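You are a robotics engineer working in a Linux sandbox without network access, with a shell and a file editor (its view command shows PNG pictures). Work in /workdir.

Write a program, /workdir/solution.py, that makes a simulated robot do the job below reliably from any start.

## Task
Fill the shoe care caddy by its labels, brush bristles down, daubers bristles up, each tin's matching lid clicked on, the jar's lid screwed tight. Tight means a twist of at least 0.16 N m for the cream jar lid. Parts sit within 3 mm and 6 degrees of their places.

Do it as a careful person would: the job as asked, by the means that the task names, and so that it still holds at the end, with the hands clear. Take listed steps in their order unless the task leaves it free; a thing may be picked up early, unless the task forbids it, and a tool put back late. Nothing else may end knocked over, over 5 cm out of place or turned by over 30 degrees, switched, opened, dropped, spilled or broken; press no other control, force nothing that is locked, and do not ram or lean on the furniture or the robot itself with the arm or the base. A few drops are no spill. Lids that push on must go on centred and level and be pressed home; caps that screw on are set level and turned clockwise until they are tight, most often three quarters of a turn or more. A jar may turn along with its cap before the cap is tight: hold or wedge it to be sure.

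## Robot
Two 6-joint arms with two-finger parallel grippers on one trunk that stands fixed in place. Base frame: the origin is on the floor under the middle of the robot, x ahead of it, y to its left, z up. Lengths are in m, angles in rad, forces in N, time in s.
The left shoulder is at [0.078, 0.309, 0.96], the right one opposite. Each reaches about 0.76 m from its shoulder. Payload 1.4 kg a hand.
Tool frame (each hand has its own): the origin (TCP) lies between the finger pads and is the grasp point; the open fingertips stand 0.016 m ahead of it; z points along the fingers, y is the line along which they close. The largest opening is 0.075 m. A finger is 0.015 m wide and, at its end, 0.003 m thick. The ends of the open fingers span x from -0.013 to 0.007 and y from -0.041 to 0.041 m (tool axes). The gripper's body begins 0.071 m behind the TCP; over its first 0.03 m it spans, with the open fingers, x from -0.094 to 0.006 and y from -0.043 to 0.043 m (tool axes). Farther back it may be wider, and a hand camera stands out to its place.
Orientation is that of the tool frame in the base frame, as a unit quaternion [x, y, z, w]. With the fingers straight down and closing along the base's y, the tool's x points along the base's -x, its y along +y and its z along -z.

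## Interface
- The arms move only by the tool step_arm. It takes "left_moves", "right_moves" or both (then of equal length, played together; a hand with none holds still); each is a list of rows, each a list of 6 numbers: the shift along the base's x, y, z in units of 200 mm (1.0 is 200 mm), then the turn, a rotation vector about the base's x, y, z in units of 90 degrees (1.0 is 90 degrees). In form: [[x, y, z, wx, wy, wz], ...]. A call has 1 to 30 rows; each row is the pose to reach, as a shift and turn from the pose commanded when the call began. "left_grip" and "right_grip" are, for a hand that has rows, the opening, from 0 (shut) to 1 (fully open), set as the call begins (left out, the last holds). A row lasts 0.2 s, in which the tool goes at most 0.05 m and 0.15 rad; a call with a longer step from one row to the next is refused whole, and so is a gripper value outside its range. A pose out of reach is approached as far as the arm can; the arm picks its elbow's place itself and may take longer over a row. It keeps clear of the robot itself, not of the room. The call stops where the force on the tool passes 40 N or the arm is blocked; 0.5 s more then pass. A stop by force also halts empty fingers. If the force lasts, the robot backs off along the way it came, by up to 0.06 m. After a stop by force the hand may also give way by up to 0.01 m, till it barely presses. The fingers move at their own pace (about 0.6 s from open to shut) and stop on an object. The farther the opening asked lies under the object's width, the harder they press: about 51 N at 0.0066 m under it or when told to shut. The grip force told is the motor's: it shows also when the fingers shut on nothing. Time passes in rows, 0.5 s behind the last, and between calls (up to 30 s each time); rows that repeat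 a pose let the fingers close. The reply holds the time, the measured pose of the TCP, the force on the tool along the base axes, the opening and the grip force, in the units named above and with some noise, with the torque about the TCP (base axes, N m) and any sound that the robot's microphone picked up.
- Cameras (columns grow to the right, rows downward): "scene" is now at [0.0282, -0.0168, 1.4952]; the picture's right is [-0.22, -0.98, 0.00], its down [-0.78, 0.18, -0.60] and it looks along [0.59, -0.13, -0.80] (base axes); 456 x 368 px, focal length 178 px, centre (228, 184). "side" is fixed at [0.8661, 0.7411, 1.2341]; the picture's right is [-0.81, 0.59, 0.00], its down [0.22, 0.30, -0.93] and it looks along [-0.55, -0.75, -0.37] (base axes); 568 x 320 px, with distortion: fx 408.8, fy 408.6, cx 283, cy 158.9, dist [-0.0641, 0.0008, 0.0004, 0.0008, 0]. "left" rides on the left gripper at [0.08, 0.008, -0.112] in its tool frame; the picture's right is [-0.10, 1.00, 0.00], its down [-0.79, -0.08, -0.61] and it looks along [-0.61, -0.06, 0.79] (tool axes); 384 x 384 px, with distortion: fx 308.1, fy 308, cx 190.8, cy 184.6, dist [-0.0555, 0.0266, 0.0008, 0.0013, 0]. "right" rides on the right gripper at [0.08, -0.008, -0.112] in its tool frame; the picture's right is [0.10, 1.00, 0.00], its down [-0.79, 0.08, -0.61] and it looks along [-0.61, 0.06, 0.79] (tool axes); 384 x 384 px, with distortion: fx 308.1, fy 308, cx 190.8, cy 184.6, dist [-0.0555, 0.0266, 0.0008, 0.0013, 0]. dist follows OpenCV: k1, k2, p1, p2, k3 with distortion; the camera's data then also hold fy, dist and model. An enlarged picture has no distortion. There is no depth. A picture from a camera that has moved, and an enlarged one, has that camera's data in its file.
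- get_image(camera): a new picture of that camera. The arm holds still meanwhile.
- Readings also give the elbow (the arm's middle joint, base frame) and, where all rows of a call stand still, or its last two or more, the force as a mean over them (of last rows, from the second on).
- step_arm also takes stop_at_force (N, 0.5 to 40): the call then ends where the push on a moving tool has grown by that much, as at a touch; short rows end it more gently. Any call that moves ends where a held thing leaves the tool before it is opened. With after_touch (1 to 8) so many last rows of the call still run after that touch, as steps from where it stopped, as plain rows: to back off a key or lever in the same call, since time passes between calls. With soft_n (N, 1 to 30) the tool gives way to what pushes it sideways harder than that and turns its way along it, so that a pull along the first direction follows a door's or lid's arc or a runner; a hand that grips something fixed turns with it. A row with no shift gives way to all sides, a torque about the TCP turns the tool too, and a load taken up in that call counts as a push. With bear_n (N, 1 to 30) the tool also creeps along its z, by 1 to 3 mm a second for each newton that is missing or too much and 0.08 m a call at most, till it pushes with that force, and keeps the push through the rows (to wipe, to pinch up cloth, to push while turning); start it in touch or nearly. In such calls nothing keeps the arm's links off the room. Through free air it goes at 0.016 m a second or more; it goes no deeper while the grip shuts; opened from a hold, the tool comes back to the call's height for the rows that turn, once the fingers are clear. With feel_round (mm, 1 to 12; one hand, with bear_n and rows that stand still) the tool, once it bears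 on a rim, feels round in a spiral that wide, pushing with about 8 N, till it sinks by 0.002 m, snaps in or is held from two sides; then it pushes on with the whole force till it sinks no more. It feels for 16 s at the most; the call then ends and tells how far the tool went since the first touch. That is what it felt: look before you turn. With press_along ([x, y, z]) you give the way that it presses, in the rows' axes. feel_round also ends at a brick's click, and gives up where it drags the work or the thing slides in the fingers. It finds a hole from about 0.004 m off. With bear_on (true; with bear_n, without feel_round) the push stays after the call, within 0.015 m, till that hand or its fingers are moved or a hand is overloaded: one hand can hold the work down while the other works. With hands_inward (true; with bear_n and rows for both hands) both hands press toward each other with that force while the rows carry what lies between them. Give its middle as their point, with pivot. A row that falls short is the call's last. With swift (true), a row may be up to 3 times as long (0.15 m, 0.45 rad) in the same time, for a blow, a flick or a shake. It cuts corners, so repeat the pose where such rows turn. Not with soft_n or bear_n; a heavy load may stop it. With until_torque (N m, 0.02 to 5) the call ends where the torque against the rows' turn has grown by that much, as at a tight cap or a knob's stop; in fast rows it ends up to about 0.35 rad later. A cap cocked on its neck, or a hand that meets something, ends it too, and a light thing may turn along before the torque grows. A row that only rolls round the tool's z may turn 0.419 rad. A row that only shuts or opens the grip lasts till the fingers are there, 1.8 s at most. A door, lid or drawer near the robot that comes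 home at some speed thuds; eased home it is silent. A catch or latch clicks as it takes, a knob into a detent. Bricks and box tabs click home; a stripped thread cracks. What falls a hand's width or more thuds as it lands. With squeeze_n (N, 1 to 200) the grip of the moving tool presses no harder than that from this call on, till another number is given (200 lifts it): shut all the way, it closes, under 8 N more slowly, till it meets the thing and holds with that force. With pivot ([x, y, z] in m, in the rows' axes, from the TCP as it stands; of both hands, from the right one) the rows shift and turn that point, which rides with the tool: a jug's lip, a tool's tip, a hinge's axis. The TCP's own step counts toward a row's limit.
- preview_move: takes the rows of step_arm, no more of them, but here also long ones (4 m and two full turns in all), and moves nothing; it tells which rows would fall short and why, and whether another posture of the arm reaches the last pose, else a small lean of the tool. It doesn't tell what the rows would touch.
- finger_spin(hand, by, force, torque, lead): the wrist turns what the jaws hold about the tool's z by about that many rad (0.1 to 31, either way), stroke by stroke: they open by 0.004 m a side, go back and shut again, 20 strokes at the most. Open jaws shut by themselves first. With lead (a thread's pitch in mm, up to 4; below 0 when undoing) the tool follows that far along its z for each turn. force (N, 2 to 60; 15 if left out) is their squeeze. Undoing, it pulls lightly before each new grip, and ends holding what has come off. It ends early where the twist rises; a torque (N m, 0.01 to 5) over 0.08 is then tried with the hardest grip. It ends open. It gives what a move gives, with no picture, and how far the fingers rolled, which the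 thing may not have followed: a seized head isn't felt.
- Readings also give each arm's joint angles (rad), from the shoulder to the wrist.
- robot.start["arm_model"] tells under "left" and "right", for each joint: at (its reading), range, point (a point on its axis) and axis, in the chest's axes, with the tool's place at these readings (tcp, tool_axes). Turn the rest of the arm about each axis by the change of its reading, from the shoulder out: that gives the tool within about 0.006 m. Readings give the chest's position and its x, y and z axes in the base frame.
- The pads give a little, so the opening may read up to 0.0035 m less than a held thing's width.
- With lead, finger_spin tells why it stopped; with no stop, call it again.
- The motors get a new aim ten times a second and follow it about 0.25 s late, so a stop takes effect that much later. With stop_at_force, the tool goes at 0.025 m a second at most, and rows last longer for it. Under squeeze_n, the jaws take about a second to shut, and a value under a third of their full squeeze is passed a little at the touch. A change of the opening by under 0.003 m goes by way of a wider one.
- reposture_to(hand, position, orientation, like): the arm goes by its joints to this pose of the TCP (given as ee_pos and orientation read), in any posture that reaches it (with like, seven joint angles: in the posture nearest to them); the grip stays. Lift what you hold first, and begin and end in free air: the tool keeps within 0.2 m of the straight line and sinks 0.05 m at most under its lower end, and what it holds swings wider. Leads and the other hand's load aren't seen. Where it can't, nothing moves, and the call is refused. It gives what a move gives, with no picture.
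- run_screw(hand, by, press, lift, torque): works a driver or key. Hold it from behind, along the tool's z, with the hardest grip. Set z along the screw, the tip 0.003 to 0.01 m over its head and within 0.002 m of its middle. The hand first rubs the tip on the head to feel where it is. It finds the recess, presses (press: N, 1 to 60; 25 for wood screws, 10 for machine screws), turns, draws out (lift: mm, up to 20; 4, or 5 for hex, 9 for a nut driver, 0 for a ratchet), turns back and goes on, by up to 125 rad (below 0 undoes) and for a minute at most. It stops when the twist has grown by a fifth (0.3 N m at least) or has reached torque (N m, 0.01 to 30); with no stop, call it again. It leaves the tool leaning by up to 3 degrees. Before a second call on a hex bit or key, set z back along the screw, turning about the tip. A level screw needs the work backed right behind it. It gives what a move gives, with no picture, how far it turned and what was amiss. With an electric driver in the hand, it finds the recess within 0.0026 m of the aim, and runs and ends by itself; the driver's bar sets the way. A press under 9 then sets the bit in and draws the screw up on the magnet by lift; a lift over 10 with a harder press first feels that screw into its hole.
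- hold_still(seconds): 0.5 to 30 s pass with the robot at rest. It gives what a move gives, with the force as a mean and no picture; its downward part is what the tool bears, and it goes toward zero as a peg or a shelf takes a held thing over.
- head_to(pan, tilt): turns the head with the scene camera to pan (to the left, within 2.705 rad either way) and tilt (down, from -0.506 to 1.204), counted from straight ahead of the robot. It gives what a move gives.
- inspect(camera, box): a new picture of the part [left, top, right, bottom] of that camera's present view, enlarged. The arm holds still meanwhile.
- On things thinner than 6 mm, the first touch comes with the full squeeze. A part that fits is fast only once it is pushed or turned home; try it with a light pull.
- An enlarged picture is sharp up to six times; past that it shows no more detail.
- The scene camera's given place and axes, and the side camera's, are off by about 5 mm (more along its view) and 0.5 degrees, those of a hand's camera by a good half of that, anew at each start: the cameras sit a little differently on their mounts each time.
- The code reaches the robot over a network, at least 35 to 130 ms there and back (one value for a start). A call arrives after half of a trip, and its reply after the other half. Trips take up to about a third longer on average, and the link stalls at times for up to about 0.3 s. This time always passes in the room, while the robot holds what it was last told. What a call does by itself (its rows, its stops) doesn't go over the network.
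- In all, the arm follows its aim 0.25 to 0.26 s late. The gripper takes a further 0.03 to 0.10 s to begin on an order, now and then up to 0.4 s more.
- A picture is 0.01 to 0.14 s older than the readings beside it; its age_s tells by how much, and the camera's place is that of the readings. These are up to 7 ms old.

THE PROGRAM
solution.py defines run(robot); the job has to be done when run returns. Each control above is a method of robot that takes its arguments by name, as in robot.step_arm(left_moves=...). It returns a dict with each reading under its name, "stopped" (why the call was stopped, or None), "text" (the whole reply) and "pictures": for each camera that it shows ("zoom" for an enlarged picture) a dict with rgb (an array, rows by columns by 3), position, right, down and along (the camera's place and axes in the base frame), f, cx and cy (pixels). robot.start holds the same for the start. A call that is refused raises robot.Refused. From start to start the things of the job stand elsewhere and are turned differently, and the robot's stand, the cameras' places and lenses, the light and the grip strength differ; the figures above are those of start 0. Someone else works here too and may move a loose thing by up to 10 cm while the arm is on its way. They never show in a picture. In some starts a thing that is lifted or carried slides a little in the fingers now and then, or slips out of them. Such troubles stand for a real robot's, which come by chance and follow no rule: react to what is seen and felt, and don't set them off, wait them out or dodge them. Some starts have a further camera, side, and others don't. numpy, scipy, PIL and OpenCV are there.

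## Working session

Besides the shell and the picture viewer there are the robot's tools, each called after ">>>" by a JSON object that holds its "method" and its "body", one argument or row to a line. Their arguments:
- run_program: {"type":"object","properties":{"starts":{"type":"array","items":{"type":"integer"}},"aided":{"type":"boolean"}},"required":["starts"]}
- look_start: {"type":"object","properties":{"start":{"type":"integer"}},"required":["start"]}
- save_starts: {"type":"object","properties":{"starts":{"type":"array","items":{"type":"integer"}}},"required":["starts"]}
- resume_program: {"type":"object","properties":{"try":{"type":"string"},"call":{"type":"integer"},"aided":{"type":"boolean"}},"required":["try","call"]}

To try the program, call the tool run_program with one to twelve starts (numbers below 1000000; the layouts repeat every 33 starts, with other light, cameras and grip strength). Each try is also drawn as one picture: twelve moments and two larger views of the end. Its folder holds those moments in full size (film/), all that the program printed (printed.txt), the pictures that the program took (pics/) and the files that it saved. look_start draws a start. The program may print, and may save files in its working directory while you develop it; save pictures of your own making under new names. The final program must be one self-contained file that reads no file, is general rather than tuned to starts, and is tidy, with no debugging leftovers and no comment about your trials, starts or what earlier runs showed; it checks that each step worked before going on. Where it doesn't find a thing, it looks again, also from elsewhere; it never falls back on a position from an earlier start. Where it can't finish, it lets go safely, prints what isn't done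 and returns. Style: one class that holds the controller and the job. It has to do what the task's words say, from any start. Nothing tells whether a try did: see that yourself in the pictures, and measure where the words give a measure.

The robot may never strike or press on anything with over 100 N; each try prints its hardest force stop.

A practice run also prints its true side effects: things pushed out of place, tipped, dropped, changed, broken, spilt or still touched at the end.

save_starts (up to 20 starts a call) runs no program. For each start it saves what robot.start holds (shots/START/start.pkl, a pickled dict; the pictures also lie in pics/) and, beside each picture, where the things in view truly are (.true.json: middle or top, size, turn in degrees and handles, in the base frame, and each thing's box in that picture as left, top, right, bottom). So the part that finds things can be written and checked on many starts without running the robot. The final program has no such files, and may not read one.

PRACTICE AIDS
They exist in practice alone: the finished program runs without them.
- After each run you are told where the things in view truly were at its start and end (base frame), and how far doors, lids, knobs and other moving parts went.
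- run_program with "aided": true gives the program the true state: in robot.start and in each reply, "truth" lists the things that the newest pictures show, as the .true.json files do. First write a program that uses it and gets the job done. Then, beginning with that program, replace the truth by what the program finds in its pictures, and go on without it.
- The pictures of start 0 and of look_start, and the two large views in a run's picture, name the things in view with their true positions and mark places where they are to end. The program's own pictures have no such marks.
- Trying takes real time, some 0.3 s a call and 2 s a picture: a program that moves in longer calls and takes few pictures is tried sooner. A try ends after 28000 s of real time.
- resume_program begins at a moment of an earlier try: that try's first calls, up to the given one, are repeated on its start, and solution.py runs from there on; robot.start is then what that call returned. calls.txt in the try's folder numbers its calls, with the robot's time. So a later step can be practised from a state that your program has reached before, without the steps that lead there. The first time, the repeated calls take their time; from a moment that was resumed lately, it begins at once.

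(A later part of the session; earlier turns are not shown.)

```bash
cd /workdir && ls src dev && wc -l src/*.py
```

```text
dev:
__pycache__
addover.py
arm.py
ba.py
bp.py
cal0.py
cal1.py
cal2.pkl
cal2.py
chk.py
col.py
dbg.py
debug.py
ed.py
g1.py
job.py
k0.py
l1.py
m1.py
m2.py
over
p1.pkl
p1.py
q.py
r2.py
r3.py
rings.py
s_cap.py
show.py
t1.pkl
t1.py
t10.py
t11.py
t12.py
t13.py
t14.py
t15.py
t16.py
t17.py
t18.py
t19.py
t2.py
t20.py
t21.py
t22.py
t23.py
t24.py
t25.py
t26.py
t27.py
t28.py
t29.py
t3.py
t30.py
t31.py
t32.py
t33.py
t4.py
t5.out
t5.py
t6.py
t7.py
t8.py
t9.py
vis.py

src:
a_head.py
a_head2.py
b_tables.py
c_aaa.py
c_vision.py
d_survey.py
e_arm.py
f_plan.py
g_job.py
   209 src/a_head.py
   101 src/a_head2.py
   215 src/b_tables.py
    18 src/c_aaa.py
   206 src/c_vision.py
   246 src/d_survey.py
   273 src/e_arm.py
   225 src/f_plan.py
   375 src/g_job.py
  1868 total
```

View /workdir/v.png

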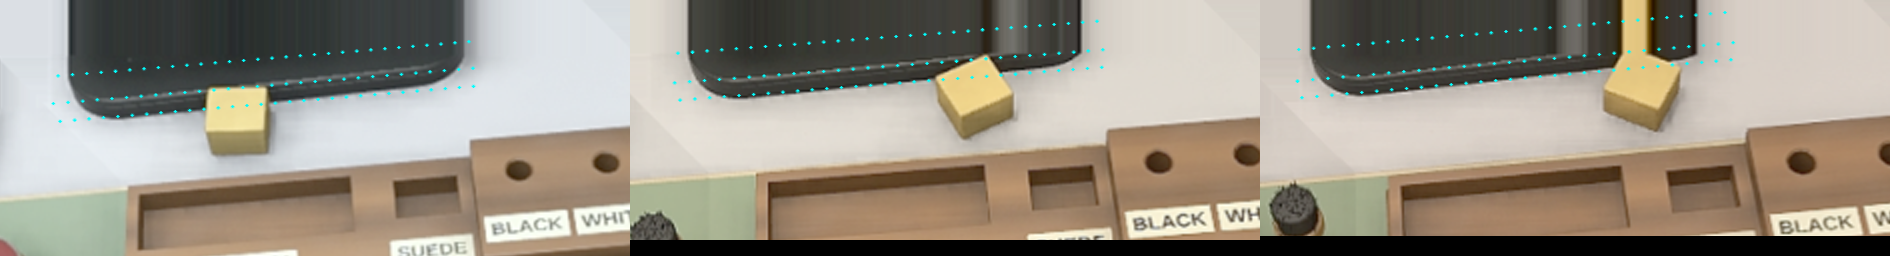

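```bash
cd /workdir && cat src/a_head.py src/a_head2.py
```

```text
"""Fills the shoe care caddy by its labels and closes the tins and the jar.

All poses are 4 x 4 matrices in the caddy's frame: origin on the work board under the
caddy's middle, x away from the robot, y to its left, z up. Tables are in millimetres.
"""
from types import SimpleNamespace as Record

import cv2
import numpy as np
from scipy.spatial.transform import Rotation

MM = 0.001
DEG = np.pi / 180
X, Y, Z = np.eye(3)


# ---------------------------------------------------------------- geometry

def pose(shift=(0, 0, 0), turn=(0, 0, 0)):
    """Poses from shifts and rotation vectors, singly or in stacks."""
    shift, turn = np.broadcast_arrays(np.asarray(shift, float), np.asarray(turn, float))
    T = np.zeros(shift.shape[:-1] + (4, 4))
    T[..., :3, :3] = Rotation.from_rotvec(turn.reshape(-1, 3).copy()).as_matrix().reshape(T[..., :3, :3].shape)
    T[..., :3, 3] = shift
    T[..., 3, 3] = 1
    return T


def spin(axis, angle):
    return pose(turn=np.asarray(angle, float)[..., None] * axis)


def inv(T):
    out = T.copy()
    out[..., :3, :3] = np.swapaxes(T[..., :3, :3], -1, -2)
    out[..., :3, 3] = -np.einsum('...ji,...j->...i', T[..., :3, :3], T[..., :3, 3])
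    return out


def apply(T, points):
    """Carries (n, 3) points by a pose or a stack of poses."""
    return points @ np.swapaxes(T[..., :3, :3], -1, -2) + T[..., None, :3, 3]


def gap(A, B):
    """Shift and rotation vector that lead from pose A to pose B."""
    R = B[..., :3, :3] @ np.swapaxes(A[..., :3, :3], -1, -2)
    turn = Rotation.from_matrix(R.reshape(-1, 3, 3)).as_rotvec().reshape(R.shape[:-1])
    return np.concatenate([B[..., :3, 3] - A[..., :3, 3], turn], -1)


def moved(T, step):
    """The pose after a shift and a turn about its own origin; undoes gap."""
    step = np.asarray(step, float)
    out = pose(turn=step[..., 3:]) @ T
    out[..., :3, 3] = T[..., :3, 3] + step[..., :3]
    return out


def raised(T, height):
    return pose(np.asarray(height, float)[..., None] * Z) @ T


def frame(origin, *axes):
    """The pose whose axes come nearest to the given ones."""
    u, _, vt = np.linalg.svd(np.column_stack(axes))
    T = pose(origin)
    T[:3, :3] = u @ vt
    return T


def norm(v):
    return np.linalg.norm(v, axis=-1)


def unit(v):
    return v / (norm(v)[..., None] + 1e-12)


def alike(A, B, shift, turn):
    """Whether two poses differ by less than this shift and this turn."""
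    step = gap(A, B)
    return bool(norm(step[:3]) < shift and norm(step[3:]) < turn)


def slope(T):
    """Angle between a pose's z and the vertical."""
    return np.arccos(np.clip(T[..., 2, 2], -1, 1))


def box_distance(points, boxes):
    """Signed distance to the nearest of some boxes (x0, x1, y0, y1, z0, z1)."""
    best = np.full(points.shape[:-1], np.inf)
    for box in boxes:
        d = np.maximum(box[::2] - points, points - box[1::2])
        best = np.minimum(best, norm(np.maximum(d, 0)) + np.minimum(d.max(-1), 0))
    return best


# ---------------------------------------------------------------- outlines and shapes

def contour(corners, paints, closed=True, spacing=4.0, normal=Z):
    """Edge points along a polygon; its inside lies to the left, seen against the normal."""
    corners = np.array(corners, float)
    ends = np.roll(corners, -1, 0) if closed else corners[1:]
    points, tangents = [], []
    for a, b in zip(corners, ends):
        n = max(1, round(norm(b - a) / spacing))
        points += [a + (b - a) * (k + 0.5) / n for k in range(n)]
        tangents += [unit(b - a)] * n
    return Record(points=np.array(points) * MM, tangents=np.array(tangents), outward=np.cross(tangents, normal),
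                  paints=np.tile([PAINTS.index(p) for p in paints], (len(points), 1)))


def rectangle(x0, x1, y0, y1, z):
    return [(x0, y0, z), (x1, y0, z), (x1, y1, z), (x0, y1, z)]


def circle(x, y, z, radius, n=32):
    radius /= np.cos(np.pi / n)
    return [(x + radius * np.cos(a), y + radius * np.sin(a), z) for a in np.arange(n) * 2 * np.pi / n]


def joined(records):
    return Record(**{key: np.concatenate([vars(r)[key] for r in records]) for key in vars(records[0])})


def picked(record, index):
    return Record(**{key: value[index] for key, value in vars(record).items()})


def carried(T, edges):
    R = T[:3, :3].T
    return Record(points=apply(T, edges.points), tangents=edges.tangents @ R, outward=edges.outward @ R,
                  paints=edges.paints)


def loft(profile, core=(0, 0)):
    """A solid whose profile (radius, height, paint from there on) is swept round a rectangular core."""
    r, z = np.array([row[:2] for row in profile], float).T * MM
    paints = np.array([PAINTS.index(row[2]) for row in profile[:-1]])
    core = np.array(core) * MM
    if core.any():
        anchors, angles = [], []
        corners = core * [(1, 1), (-1, 1), (-1, -1), (1, -1)]
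        for k, (a, b) in enumerate(zip(corners, np.roll(corners, -1, 0))):
            n = round(norm(b - a) / 0.004)
            anchors += [a] * 5 + [a + (b - a) * (i + 0.5) / n for i in range(n)]
            angles += list(k + np.linspace(0, 1, 5)) + [k + 1] * n
        anchors, angles = np.array(anchors), np.array(angles) * np.pi / 2
    else:
        n = 56 if r.max() > 0.015 else 28
        anchors, angles = np.zeros((n, 2)), np.arange(n) * 2 * np.pi / n
    radial = np.column_stack([np.cos(angles), np.sin(angles), 0 * angles])
    anchors = np.column_stack([anchors, 0 * angles]) * (r > 0)[:, None, None]
    points = anchors + r[:, None, None] * radial + z[:, None, None] * Z
    dr, dz = unit(np.column_stack([np.diff(r), np.diff(z)])).T
    normals = dz[:, None, None] * radial - dr[:, None, None] * Z

    step = np.roll(points, -1, 1) - points
    area = norm(np.cross(points[1:] - points[:-1], step[1:] + step[:-1])).ravel()
    draw = np.searchsorted(np.cumsum(area), (np.arange(400) + 0.5) / 400 * area.sum())
    i, j = np.unravel_index(draw, normals.shape[:2])
    t = 0.1 + 0.8 * (np.arange(400) * 0.618 % 1)[:, None]
    t = np.where(r[i, None] == 0, np.sqrt(t), np.where(r[i + 1, None] == 0, 1 - np.sqrt(t), t))
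    skin = Record(points=points[i, j] * (1 - t) + points[i + 1, j] * t, normals=normals[i, j], paints=paints[i])

    convex = dr[:-1] * dz[1:] - dz[:-1] * dr[1:] > 1e-3
    slabs = [(min(r[k], r[k + 1]), z[k], z[k + 1]) for k in range(len(dz)) if z[k + 1] - z[k] > 0.9 * MM]
    return Record(points=points, normals=normals, tangents=np.cross(Z, radial), paints=paints, convex=convex,
                  skin=skin, hull=points[1:-1][convex][:, ::2].reshape(-1, 3), slabs=slabs, core=core,
                  half=core + r.max(), height=z.max(), round=not core.any())


def shape_distance(shape, T, points):
    """Signed distance from points to a lofted solid at pose T."""
    p = (points - T[:3, 3]) @ T[:3, :3]
    reach = norm(np.maximum(abs(p[..., :2]) - shape.core, 0))
    best = np.full(reach.shape, np.inf)
    for radius, low, high in shape.slabs:
        a, b = reach - radius, np.maximum(low - p[..., 2], p[..., 2] - high)
        best = np.minimum(best, np.hypot(np.maximum(a, 0), np.maximum(b, 0)) + np.minimum(np.maximum(a, b), 0))
    return best


def outline(shape, T, eye):
    """The silhouette and the paint borders that a lofted solid shows to an eye."""
    P, N, paints = shape.points, shape.normals, shape.paints
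    facing = (N * (apply(inv(T), eye[None]) - P[:-1])).sum(-1)
    below, above = facing[:-1] > 0, facing[1:] > 0
    i, j = np.nonzero((below != above) & shape.convex[:, None])
    found = [Record(points=P[i + 1, j], tangents=shape.tangents[j], outward=N[i, j] + N[i + 1, j],
                    paints=np.column_stack([paints[i + above[i, j]], 0 * i]))]
    i, j = np.nonzero(below & above & (paints[:-1] != paints[1:])[:, None])
    found.append(Record(points=P[i + 1, j], tangents=shape.tangents[j], outward=unit(P[i + 2, j] - P[i + 1, j]),
                        paints=np.column_stack([paints[i], paints[i + 1]])))
    for i, j in zip(*np.nonzero(facing * np.roll(facing, -1, 1) < 0)):
        k = (j + 1) % P.shape[1]
        t = facing[i, j] / (facing[i, j] - facing[i, k])
        a, b = P[i:i + 2, j] * (1 - t) + P[i:i + 2, k] * t
        n = int(norm(b - a) / 0.0025)
        if n:
            found.append(Record(points=a + (b - a) * (np.arange(n)[:, None] + 0.5) / n,
                                tangents=np.tile(unit(b - a), (n, 1)), outward=np.tile(N[i, j], (n, 1)),
                                paints=np.tile([paints[i], 0], (n, 1))))
    edges = joined(found)
    return carried(T, picked(edges, edges.paints[:, 0] > 0))


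# ---------------------------------------------------------------- the robot

JOINT_LOW = np.array([-2.58, -1.536, 0.42, -1.536, 0.035, -2.059]) + 0.04
JOINT_HIGH = np.array([2.58, 2.059, 3.054, 1.536, 3.107, 2.059]) - 0.04
JOINT_MIDDLE = np.array([0.3, 0.6, 1.3, 0.9, np.pi / 2, 0])
# With these joint angles the hand is beside the robot, out of the head camera's view of the table.
PARKED = np.array([-1.0, -0.15, 1.7, 1.35, np.pi / 2, 0])
UPPER_ARM, FOREARM, FOREARM_RISE = 0.264, 0.245, 0.06
TRUNK = np.array([(-0.3, 0.182, -0.44, 0.44, 0.8, 0.928), (0.0, 0.12, 0.24, 0.36, 0.8, 1.02),
                  (0.0, 0.12, -0.36, -0.24, 0.8, 1.02), (-0.06, 0.06, -0.06, 0.06, 0.8, 1.6)])
FINGERS_DOWN = spin(Y, np.pi)
FULL_OPENING = 75.2 * MM
# How far into the margins below a grasp may go when there is no other, and how far one stroke turns a cap.
GRAZE = 5 * MM
STROKE = 150 * DEG
# The push (N) that keeps the jar from turning in its pocket, and the twist (N m) beyond the wrist's drag that is tight.
JAR_PRESS = 30.0
TIGHT_TWIST = 0.21

# How far a joint sags from its aim, how far the aim must lead it against friction, and half its gear's play.
SAG = np.array([0, 0.2, 0.2, 0.05, 0, 0]) * DEG
FRICTION_LEAD = np.array([0.35, 1.2, 0.7, 0.55, 0.65, 0.55]) * DEG
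PLAY = 0.2 * DEG
STIFFNESS = np.array([80, 85, 95, 25, 13, 10])
# A one-row kick moves a joint by a share of what it exceeds a threshold by, with some scatter.
KICK_THRESHOLD = np.array([0.8, 2.0, 1.6, 0.85, 1.25, 1.1]) * DEG
KICK_SHARE = np.array([0.35, 0.5, 0.65, 0.55, 0.5, 0.4])
KICK_SCATTER = np.array([0.08, 0.08, 0.12, 0.05, 0.03, 0.05]) * DEG
JOINT_CHOICES = np.arange(1, 64)[:, None] >> np.arange(6) & 1

# An arm's errors: joint zeros, joint gains, gear play, the arm's stand, and a rest that holds only nearby.
ERROR_MEAN = np.r_[np.zeros(12), np.array([0.2, 0.08, 0.05, 0.12, 0.12, 0.2]) * DEG, np.zeros(12)]
ERROR_SPREAD = np.r_[np.array([1.0, 1.0, 1.2, 2.5, 2.5, 2.5]) * DEG, [0.003, 0.005, 0.005, 0.012, 0.012, 0.004],
                     [0.08 * DEG] * 6, [10 * MM] * 3, [0.8 * DEG] * 3, [0.7 * MM] * 3, [0.18 * DEG] * 3]

# The finger's silhouette in the hand camera: tool x, distance outside the pad, tool z.
FINGER_OUTLINE = [(7, 23.4, -54.2), (7, 6.7, -14.3), (7, 1.8, 12.8), (4.8, 0, 15.1), (-8, 0, 14.1), (-40.5, 0, -33.3)]
NIP = np.array([-0.5, 0, 11]) * MM

# Balls (x, y, z, radius) round a shut finger and round the gripper's body, each with a margin.
FINGER_BALLS = np.array([(x, thick / 2, z, thick / 2 + margin) for z, thick, margin, back in (
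    (14, 2.5, 1.2, -7), (10, 3, 1.5, -9), (6, 3.7, 1.8, -12), (2, 4.5, 2, -15), (-2.5, 5.5, 2, -18), (-7, 6.7, 2, -21),
    (-12, 8.3, 2.5, -24.5), (-17, 10, 2.5, -28), (-23, 12, 3, -32), (-30, 14, 3, -38), (-38, 17, 3, -44),
    (-47, 21, 3, -50), (-58, 25, 3, -59)) for x in np.linspace(back, 7 - thick / 2, 3)]
    + [(x, y, z, 9) for x, z, thick in ((-47, -34, 14), (-59, -40, 16), (-70, -46, 19), (-81, -52, 22), (-91, -57, 26),
                                        (-89, -68, 26), (-74, -64, 26)) for y in sorted({7, thick - 7})]) * MM
BODY_BALLS = np.array([(x, y, -82, 16) for x in (-85, -58, -30, -3) for y in (-34, 0, 34)]
                      + [(-44, 0, -118, 35), (-44, 0, -155, 35), (10, 0, -122, 12), (34, 0, -119, 11),
                         (56, 0, -116, 11), (80, 0, -112, 21)]) * MM
WRIST_BALLS = np.array([(0, 0, 0, 45), (35, 0, 55, 40), (74, 0, 0, 38), (74, 0, 55, 38)]) * MM
FOREARM_BALLS = np.array([(120, 0, 60, 40), (185, 0, 60, 40)]) * MM


def links(side, q):
    """Shoulder, elbow, wrist, hand and tool of an arm, from its stand, for joint angles or stacks of them."""
    shoulder = spin(Z, -side * q[..., 0]) @ pose(0.02 * X, q[..., 1:2] * Y)
    elbow = shoulder @ pose(UPPER_ARM * Z, (q[..., 2:3] - np.pi / 2) * Y)
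    wrist = elbow @ pose(FOREARM * X + FOREARM_RISE * Z, q[..., 3:4] * Y)
    hand = wrist @ pose(0.074 * X, side * (q[..., 4:5] - np.pi / 2) * Z)
    tool = hand @ spin(X, -side * q[..., 5]) @ pose((0.1663, 0, -0.044), np.pi / 2 * Y)
    return shoulder, elbow, wrist, hand, tool


def joints(side, tool):
    """Joint angles for tool poses given from the arm's stand; NaN where out of reach."""
    hand = tool[..., :3, 3] - 0.044 * tool[..., :3, 0] - 0.1663 * tool[..., :3, 2]
    azimuth = np.arctan2(hand[..., 1], hand[..., 0])
    M = spin(Z, -azimuth) @ tool @ spin(Y, -np.pi / 2)
    pitch = np.arctan2(-M[..., 2, 0], M[..., 0, 0])
    out = norm(hand[..., :2]) - 0.02 - 0.074 * np.cos(pitch)
    up = hand[..., 2] + 0.074 * np.sin(pitch)
    forearm = np.hypot(FOREARM, FOREARM_RISE)
    cosine = (out ** 2 + up ** 2 - UPPER_ARM ** 2 - forearm ** 2) / (2 * UPPER_ARM * forearm)
    bend = np.arccos(np.where(abs(cosine) <= 1, cosine, np.nan))
    lean = np.arctan2(out, up) - np.arctan2(forearm * np.sin(bend), UPPER_ARM + forearm * np.cos(bend))
    elbow = bend + np.arctan2(FOREARM_RISE, FOREARM)
    return np.stack([-side * azimuth, lean, elbow, pitch - lean - elbow + np.pi / 2,
                     np.pi / 2 + side * np.arcsin(np.clip(M[..., 1, 0], -1, 1)),
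                     -side * np.arctan2(-M[..., 1, 2], M[..., 1, 1])], -1)


def jacobian(side, q, hold):
    """How a frame on the tool shifts and turns with each joint, in the stand's axes."""
    frames = links(side, q + np.vstack([np.zeros(6), 1e-5 * np.eye(6)]))[-1] @ hold
    return gap(frames[0], frames[1:]).T / 1e-5


def burden(q):
    """By what factor each joint's friction grows with the weight that it carries."""
    elbow, wrist, hand = (norm(link[..., :2, 3]) for link in links(1, q)[1:4])
    factor = np.ones(q.shape)
    factor[..., 1] = 0.15 + elbow + wrist + hand
    factor[..., 3] += abs(hand - wrist) / 0.074
    return factor


def joint_room(q):
    """The least distance of any joint from its limits; negative when out of reach."""
    return np.nan_to_num(np.minimum(q - JOINT_LOW, JOINT_HIGH - q).min(-1), nan=-1.0)
```

```bash
cd /workdir && cat src/b_tables.py src/c_aaa.py
```

```text
# ---------------------------------------------------------------- the work station

# Each paint's colour, lit from above once the board is balanced to its own, and the shades it takes in shadow and gloss.
COLOURS = {
    'any': ((128, 128, 128), 0.0, 9.0),
    'board': ((137, 158, 125), 0.4, 1.5),
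    'rim': ((200, 170, 120), 0.4, 1.5),
    'wood': ((140, 88, 54), 0.3, 1.6),
    'pocket': ((100, 60, 38), 0.2, 2.0),
    'paper': ((240, 235, 215), 0.4, 1.3),
    'metal': ((175, 178, 168), 0.4, 1.6),
    'black': ((42, 42, 41), 0.1, 1.7),
    'black wax': ((64, 64, 61), 0.3, 2.0),
    'hair': ((46, 36, 25), 0.15, 1.8),
    'brown': ((130, 78, 43), 0.3, 1.5),
    'brown wax': ((88, 58, 42), 0.3, 1.7),
    'red': ((163, 35, 29), 0.3, 1.5),
    'red wax': ((125, 47, 44), 0.3, 1.6),
    'green': ((68, 114, 87), 0.25, 1.5),
    'china': ((215, 215, 203), 0.45, 1.4),
    'cream': ((245, 238, 198), 0.45, 1.3),
    'beech': ((185, 143, 85), 0.35, 1.4),
    'yellow': ((236, 203, 112), 0.35, 1.3),
}
# An upright face is darker, and the board's light shifts its hue.
SIDE_SHADE, SIDE_HUE = 0.6, np.array([-0.08, -0.13])
PAINTS = list(COLOURS)
TYPICAL, DARKEST, BRIGHTEST = (np.array([c[k] for c in COLOURS.values()], float) for k in range(3))
# Bare metal mirrors its surroundings, so its colour tells little.
TRUST = np.array([0.3 if paint == 'metal' else 1.0 for paint in PAINTS])

BOARD_HEIGHT = 0.76
TABLE = np.array([-190, 600, -800, 800, -50, -11]) * MM
BOARD = np.array([-152.5, 112.5, -410, 410, -11, 0]) * MM
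STANDS = [(10, 190), (-55, 190)]
FIXTURES = np.array([(-94, 94, -153, 153, 0, 8), (-91, 8, -150, 150, 0, 21), (8, 91, -150, 150, 0, 27),
                     (8, 91, -150, -48, 0, 42)] + [(x - 16, x + 16, y - 16, y + 16, 0, 25) for x, y in STANDS]) * MM
GROUND = np.vstack([TABLE, BOARD, FIXTURES])
# The shoe rack, its spare shelf, the shoes and the spray bottle stand behind the board, and a wall to its right.
KEEP_OUT = np.array([(177, 450, -58, 202, -11, 6), (177, 450, -58, 202, 128, 156), (205, 450, -58, 202, 0, 190),
                     (118, 450, 222, 500, -11, 7), (132, 450, -345, -185, -11, 122), (195, 450, -380, -58, -11, 160),
                     (250, 450, -380, -58, -11, 260), (158, 265, -450, -378, -11, 240),
                     (-300, 600, -900, -645, -760, 900)]) * MM
# By how many degrees the fingers may meet a part askew, to turn it as they close, where no square grasp will do.
ASKEW = {'brush': (4, 7, 10, 13), 'block': (12, 24), 'lid': (8,), 'cap': (8,)}
# How much better a picture must fit a part that lies on its side or upside down, than one that stands.
ODDNESS = {'tin': (0, 0.3, 0.3), 'lid': (0, 0.3, 0.3), 'cap': (0, 0.3, 0.3), 'jar': (0, 0, 0.2),
           'brush': (0, 0.15, 0.15), 'dauber': (0, 0.25, 0.3), 'block': (0, 0.05, 0.05)}
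REST_SPOTS = np.array([(-60, -230, 0), (-60, 270, 0), (-100, -310, 0), (-100, 320, 0), (-127, -60, 0), (-127, 60, 0),
                       (20, -220, 0), (20, 290, 0)] + [(-127, y, 0) for y in (-240, -180, -120, 0, 120, 180, 240)]) * MM
WORK_AREA = np.array([-190, 175, -530, 540, -11, 60]) * MM

LABELS = joined([contour(rectangle(*label), ('paper', 'wood'), spacing=5.0) for label in (
    [(-86.8, -69.6, y - 28.15, y + 28.15, 22.5) for y in (111, 37, -37, -111)]
    + [(17.2, 34.5, 54.4, 110.6, 27.9), (17.2, 34.5, -44.2, 2.1, 27.9),
       (17.2, 34.5, -97.3, -50.9, 42.9), (17.2, 34.5, -147.3, -100.9, 42.9)])])
LANDMARKS = joined(
    [LABELS,
     contour(rectangle(-145.7, -131.6, -50.1, 50.1, 0.5), ('paper', 'board'), spacing=6.0),
     contour(rectangle(-148.8, 108.8, -406.3, 406.3, 0.3), ('board', 'rim'), spacing=7.0)]
    + [contour(rim, ('pocket', 'wood'), spacing=6.0) for rim in (
        [circle(-36.5, y, 21, 26.9) for y in (111, 37, -37)]
        + [circle(-36.5, -111, 21, 23.3), circle(65.5, -73.8, 42, 7.4, 14), circle(65.5, -123.8, 42, 7.4, 14),
           rectangle(43.7, 83.9, 21.5, 143.3, 27), rectangle(50.3, 77.5, -39.6, -2.4, 27)])])


def tin_shape(paint):
    return loft([(0, 0, paint), (24.9, 0, paint), (26, 1.1, paint), (26, 12.3, paint), (26.6, 12.8, paint),
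                 (26.6, 14.2, paint), (25.3, 14.7, 'metal'), (25.3, 25.6, 'metal'), (24.8, 26.2, 'metal'),
                 (24, 26.9, f'{paint} wax'), (0, 26.9, paint)])


def lid_shape(paint, radius, height):
    return loft([(0, 0, paint), (radius, 0, paint), (radius - 0.4, height - 0.8, paint), (0, height, paint)])


def dauber_shape(paint):
    return loft([(0, 0, 'beech'), (6, 0, 'beech'), (7, 1, 'beech'), (7, 66.3, 'beech'), (12.4, 74, 'beech'),
                 (12.4, 81.3, 'beech'), (11.6, 82.2, 'beech'), (10.3, 82.4, paint), (10.8, 97.4, paint), (0, 98, paint)])


JAR = loft([(0, 0, 'china'), (20.4, 0, 'china'), (22.6, 2.3, 'china'), (22.6, 16.1, 'green'), (22.6, 35.8, 'china'),
            (22.6, 38.4, 'china'), (21.6, 40.1, 'china'), (19.4, 40.8, 'china'), (19.4, 51.2, 'china'),
            (18.9, 52, 'china'), (18.2, 52, 'cream'), (0, 52, 'cream')])
BRUSH = loft([(0, 0, 'any'), (0.01, 0, 'any'), (0.01, 4, 'hair'), (0.01, 21.8, 'beech'), (2.2, 22.4, 'beech'),
              (3.8, 24, 'beech'), (4.4, 26.2, 'beech'), (4.4, 32.6, 'beech'), (3.8, 34.8, 'beech'),
              (2.2, 36.4, 'beech'), (0.01, 37, 'beech'), (0, 37, 'beech')], core=(55.6, 14.6))
BLOCK = loft([(r, z, 'yellow') for r, z in ((0, 0), (0.01, 0), (1, 0.27), (1.73, 1), (2, 2), (2, 32), (1.73, 33),
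                                            (1, 33.73), (0.01, 34), (0, 34))], core=(15.9, 10.8))

# The block's faces, the printed one first, each with x along its longer side.
BLOCK_FACES = pose(17 * MM * Z) @ np.array(
    [pose(turn=turn * np.pi / 2) @ pose(half * MM * Z) for turn, half in (
        (0 * Y, 17), (2 * Y, 17), (Y, 18), (-Y, 18), (X, 13), (-X, 13))])


def grasps_of(shape, nips):
    """Tool poses on a solid that put the nip at these (x, height, depth), pitched all round; with their costs."""
    sides = [0 * Z] if shape.round or shape.half[0] > 0.03 else [0 * Z, np.pi / 2 * Z, np.pi / 2 * X]
    table = [(pose(np.array([x, 0, height]) * MM, side) @ spin(Y, pitch) @ FINGERS_DOWN
              @ pose(-NIP + depth * MM * Z), 0.15 * rank + 0.2 * side.any())
             for rank, (x, height, depth) in enumerate(nips) for side in sides for pitch in np.arange(-36, 36) * 5 * DEG
             if not side[0] or abs(height * MM - shape.height / 2) < 0.1 * MM]
    tools, costs = (np.array(column) for column in zip(*table))
    palm = np.vstack([BODY_BALLS, [(x * MM, 0, -0.06, 0.008) for x in range(-60, 10, 10)]])
    free = (shape_distance(shape, np.eye(4), apply(tools, palm[:, :3])) > palm[:, 3]).all(1)
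    return Record(tools=tools[free], costs=costs[free],
                  widths=abs(tools[free, :3, 1]) @ np.r_[2 * shape.half, shape.height])


def part(name, kind, shape, nips, slot=None, depth=0, on=None):
    """A thing to stow, which goes so deep into its slot (x, y, rim) or onto another part."""
    seat = pose((np.array(slot) - depth * Z) * MM, np.pi / 2 * Z) if slot else None
    grasps = grasps_of(shape, nips)
    return Record(name=name, kind=kind, shape=shape, grasps=grasps, seat=seat, depth=depth * MM, on=on,
                  lift=0.03 if kind == 'dauber' else 0.015, pose=None, last=None, placed=False, done=False,
                  moves=0, failures=0, doubts=0, penalty=np.zeros((2, len(grasps.costs))))


def all_parts():
    """The parts in the order in which they least hinder one another."""
    block_nips = [(0, 17, 1), (0, 23, 0), (0, 28, 0), (0, 17, -6), (0, 17, -11)]
    parts = [part('suede block', 'block', BLOCK, block_nips, (63.9, -21, 27), 16.8),
             part('brush', 'brush', BRUSH, [(0, 27, 0), (0, 30, 0), (20, 28, 0), (-20, 28, 0)], (63.8, 82.4, 27), 16.8)]
    lid_nips = [(0, 9.5, 0), (0, 11, 0)]
    for paint, y in (('black', 111), ('brown', 37), ('red', -37)):
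        tin = part(f'{paint} tin', 'tin', tin_shape(paint), [(0, 20.5, 0)], (-36.5, y, 21), 10.7)
        parts += [tin, part(f'{paint} lid', 'lid', lid_shape(paint, 28.4, 15), lid_nips, depth=11.7, on=tin)]
    jar = part('cream jar', 'jar', JAR, [(0, 24, 4), (0, 29, 0)], (-36.5, -111, 21), 10.7)
    return parts + [
        jar, part('jar lid', 'cap', lid_shape('green', 23.3, 16), lid_nips, depth=12.5, on=jar),
        part('black dauber', 'dauber', dauber_shape('black'), [(0, 76, 4)], (65.5, -73.8, 42), 32),
        part('white dauber', 'dauber', dauber_shape('china'), [(0, 76, 4)], (65.5, -123.8, 42), 32)]


def ground_height(points):
    height = np.full(points.shape[:-1], TABLE[5])
    for box in GROUND[1:]:
        over = ((points[..., :2] > box[0:4:2]) & (points[..., :2] < box[1:4:2])).all(-1)
        height = np.where(over, np.maximum(height, box[5]), height)
    return height


def levelled(shape, T):
    """The pose turned about the solid's middle till the face that is most nearly down lies level."""
    up = T[2, :3]
    faces = [Z * np.sign(up[2])] + ([unit(up * (1, 1, 0))] if shape.round else [X * np.sign(up[0]), Y * np.sign(up[1])])
    face = T[:3, :3] @ max(faces, key=lambda face: face @ up)
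    centre = middle(shape, T)
    return pose(centre, unit(np.cross(face, Z)) * np.arccos(min(face[2], 1))) @ pose(-centre) @ T


def resting(shape, T):
    """The nearby pose in which a solid lies flat on what is under its middle."""
    centre, level = middle(shape, T), levelled(shape, T)
    sagging = spin(np.cross(Z, level[:3, 2]), np.arange(-6, 7) * DEG * (abs(level[2, 2]) < 0.5))
    flat = pose(centre) @ sagging @ pose(-centre) @ level
    flat = raised(flat, ground_height(centre) - apply(flat, shape.hull)[..., 2].min(1))
    return flat[middle(shape, flat)[:, 2].argmin()]


def tippings(shape, T):
    """Poses in which a solid is tipped over an edge or a corner of the board that is near."""
    centre, level = middle(shape, T), levelled(shape, T)
    over = np.maximum(BOARD[0:4:2] - centre[:2], centre[:2] - BOARD[1:4:2])
    ways = [np.sign(centre[k]) * (X, Y)[k] for k in (0, 1) if -0.012 < over[k] < shape.half.max() + 0.015]
    ways += [unit(sum(ways))] if len(ways) == 2 else []
    return [pose(centre, angle * DEG * np.cross(Z, way)) @ pose(-centre) @ level for way in ways for angle in (13, 25)]


def lookalikes(part, T):
    """Other attitudes in which the part looks much the same: the block rolled over, a lying jar end for end."""
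    quarters = (1, 2, 3) if part.kind == 'block' else (2,) if part.kind == 'jar' and abs(T[2, 2]) < 0.5 else ()
    half = part.shape.height / 2 * Z
    return [T @ pose(half, k * np.pi / 2 * Y) @ pose(-half) for k in quarters]


def support_gaps(shape, T):
    """How far a solid is from the table, and from the board."""
    points = apply(T, np.vstack([shape.hull, shape.skin.points[::2]]))
    return np.stack([points[..., 2].min(-1) - TABLE[5], box_distance(points, [BOARD]).min(-1)], -1)


def resting_turns(shape):
    """The ways a solid can rest, each in several yaws and about its middle: upright, on a side, upside down."""
    half_turn = spin(Z, np.arange(12) * 15 * DEG)
    full_turn = spin(Z, np.arange(16) * 22.5 * DEG)
    upright = half_turn[:1] if shape.round else half_turn
    sides = [spin(X, np.pi / 2)] + ([spin(Y, np.pi / 2)] if not shape.round and shape.half[0] < shape.height else [])
    lying = np.concatenate([full_turn @ side for side in sides])
    return [turns @ pose(-shape.height / 2 * Z) for turns in (upright, lying, upright @ spin(X, np.pi))]


def middle(shape, T):
    return T[..., :3, 3] + T[..., :3, 2] * shape.height / 2


def symmetries(shape):
    """Turns about its own axis that leave a solid as it was."""
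    return spin(Z, np.arange(0, 360, 15 if shape.round else 180) * DEG)


def turned_like(shape, T, other):
    """The pose T, turned about the solid's own axis to come nearest to the other pose."""
    turn = (inv(T) @ other)[:3, :3]
    angle = np.arctan2(turn[1, 0] - turn[0, 1], turn[0, 0] + turn[1, 1])
    return T @ spin(Z, angle if shape.round else np.pi * round(angle / np.pi))


def leanings(angles, axis, height):
    """No tilt, and tilts to both sides by some degrees, about an axis through a solid at some height."""
    angles = np.r_[0, angles, np.negative(angles)] * DEG
    return pose(height * Z, angles[:, None] * axis) @ pose(-height * Z), abs(angles)


class CaddyJob:
    """The robot's controller and the job that it does."""

    def __init__(self, robot):
        self.robot = robot
        self.random = np.random.default_rng(0)
        self.parts = all_parts()
        self.arms = [self.new_arm('left', 1), self.new_arm('right', -1)]
        self.base = np.eye(4)
        self.scene = None
        self.reply = robot.start
        self.sounds = ''
        self.searches = 0

    def solids(self, *without):
        """Shape and pose of each part whose place is known."""
        return [(p.shape, p.pose) for p in self.parts if p.pose is not None and not any(p is w for w in without)]
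```

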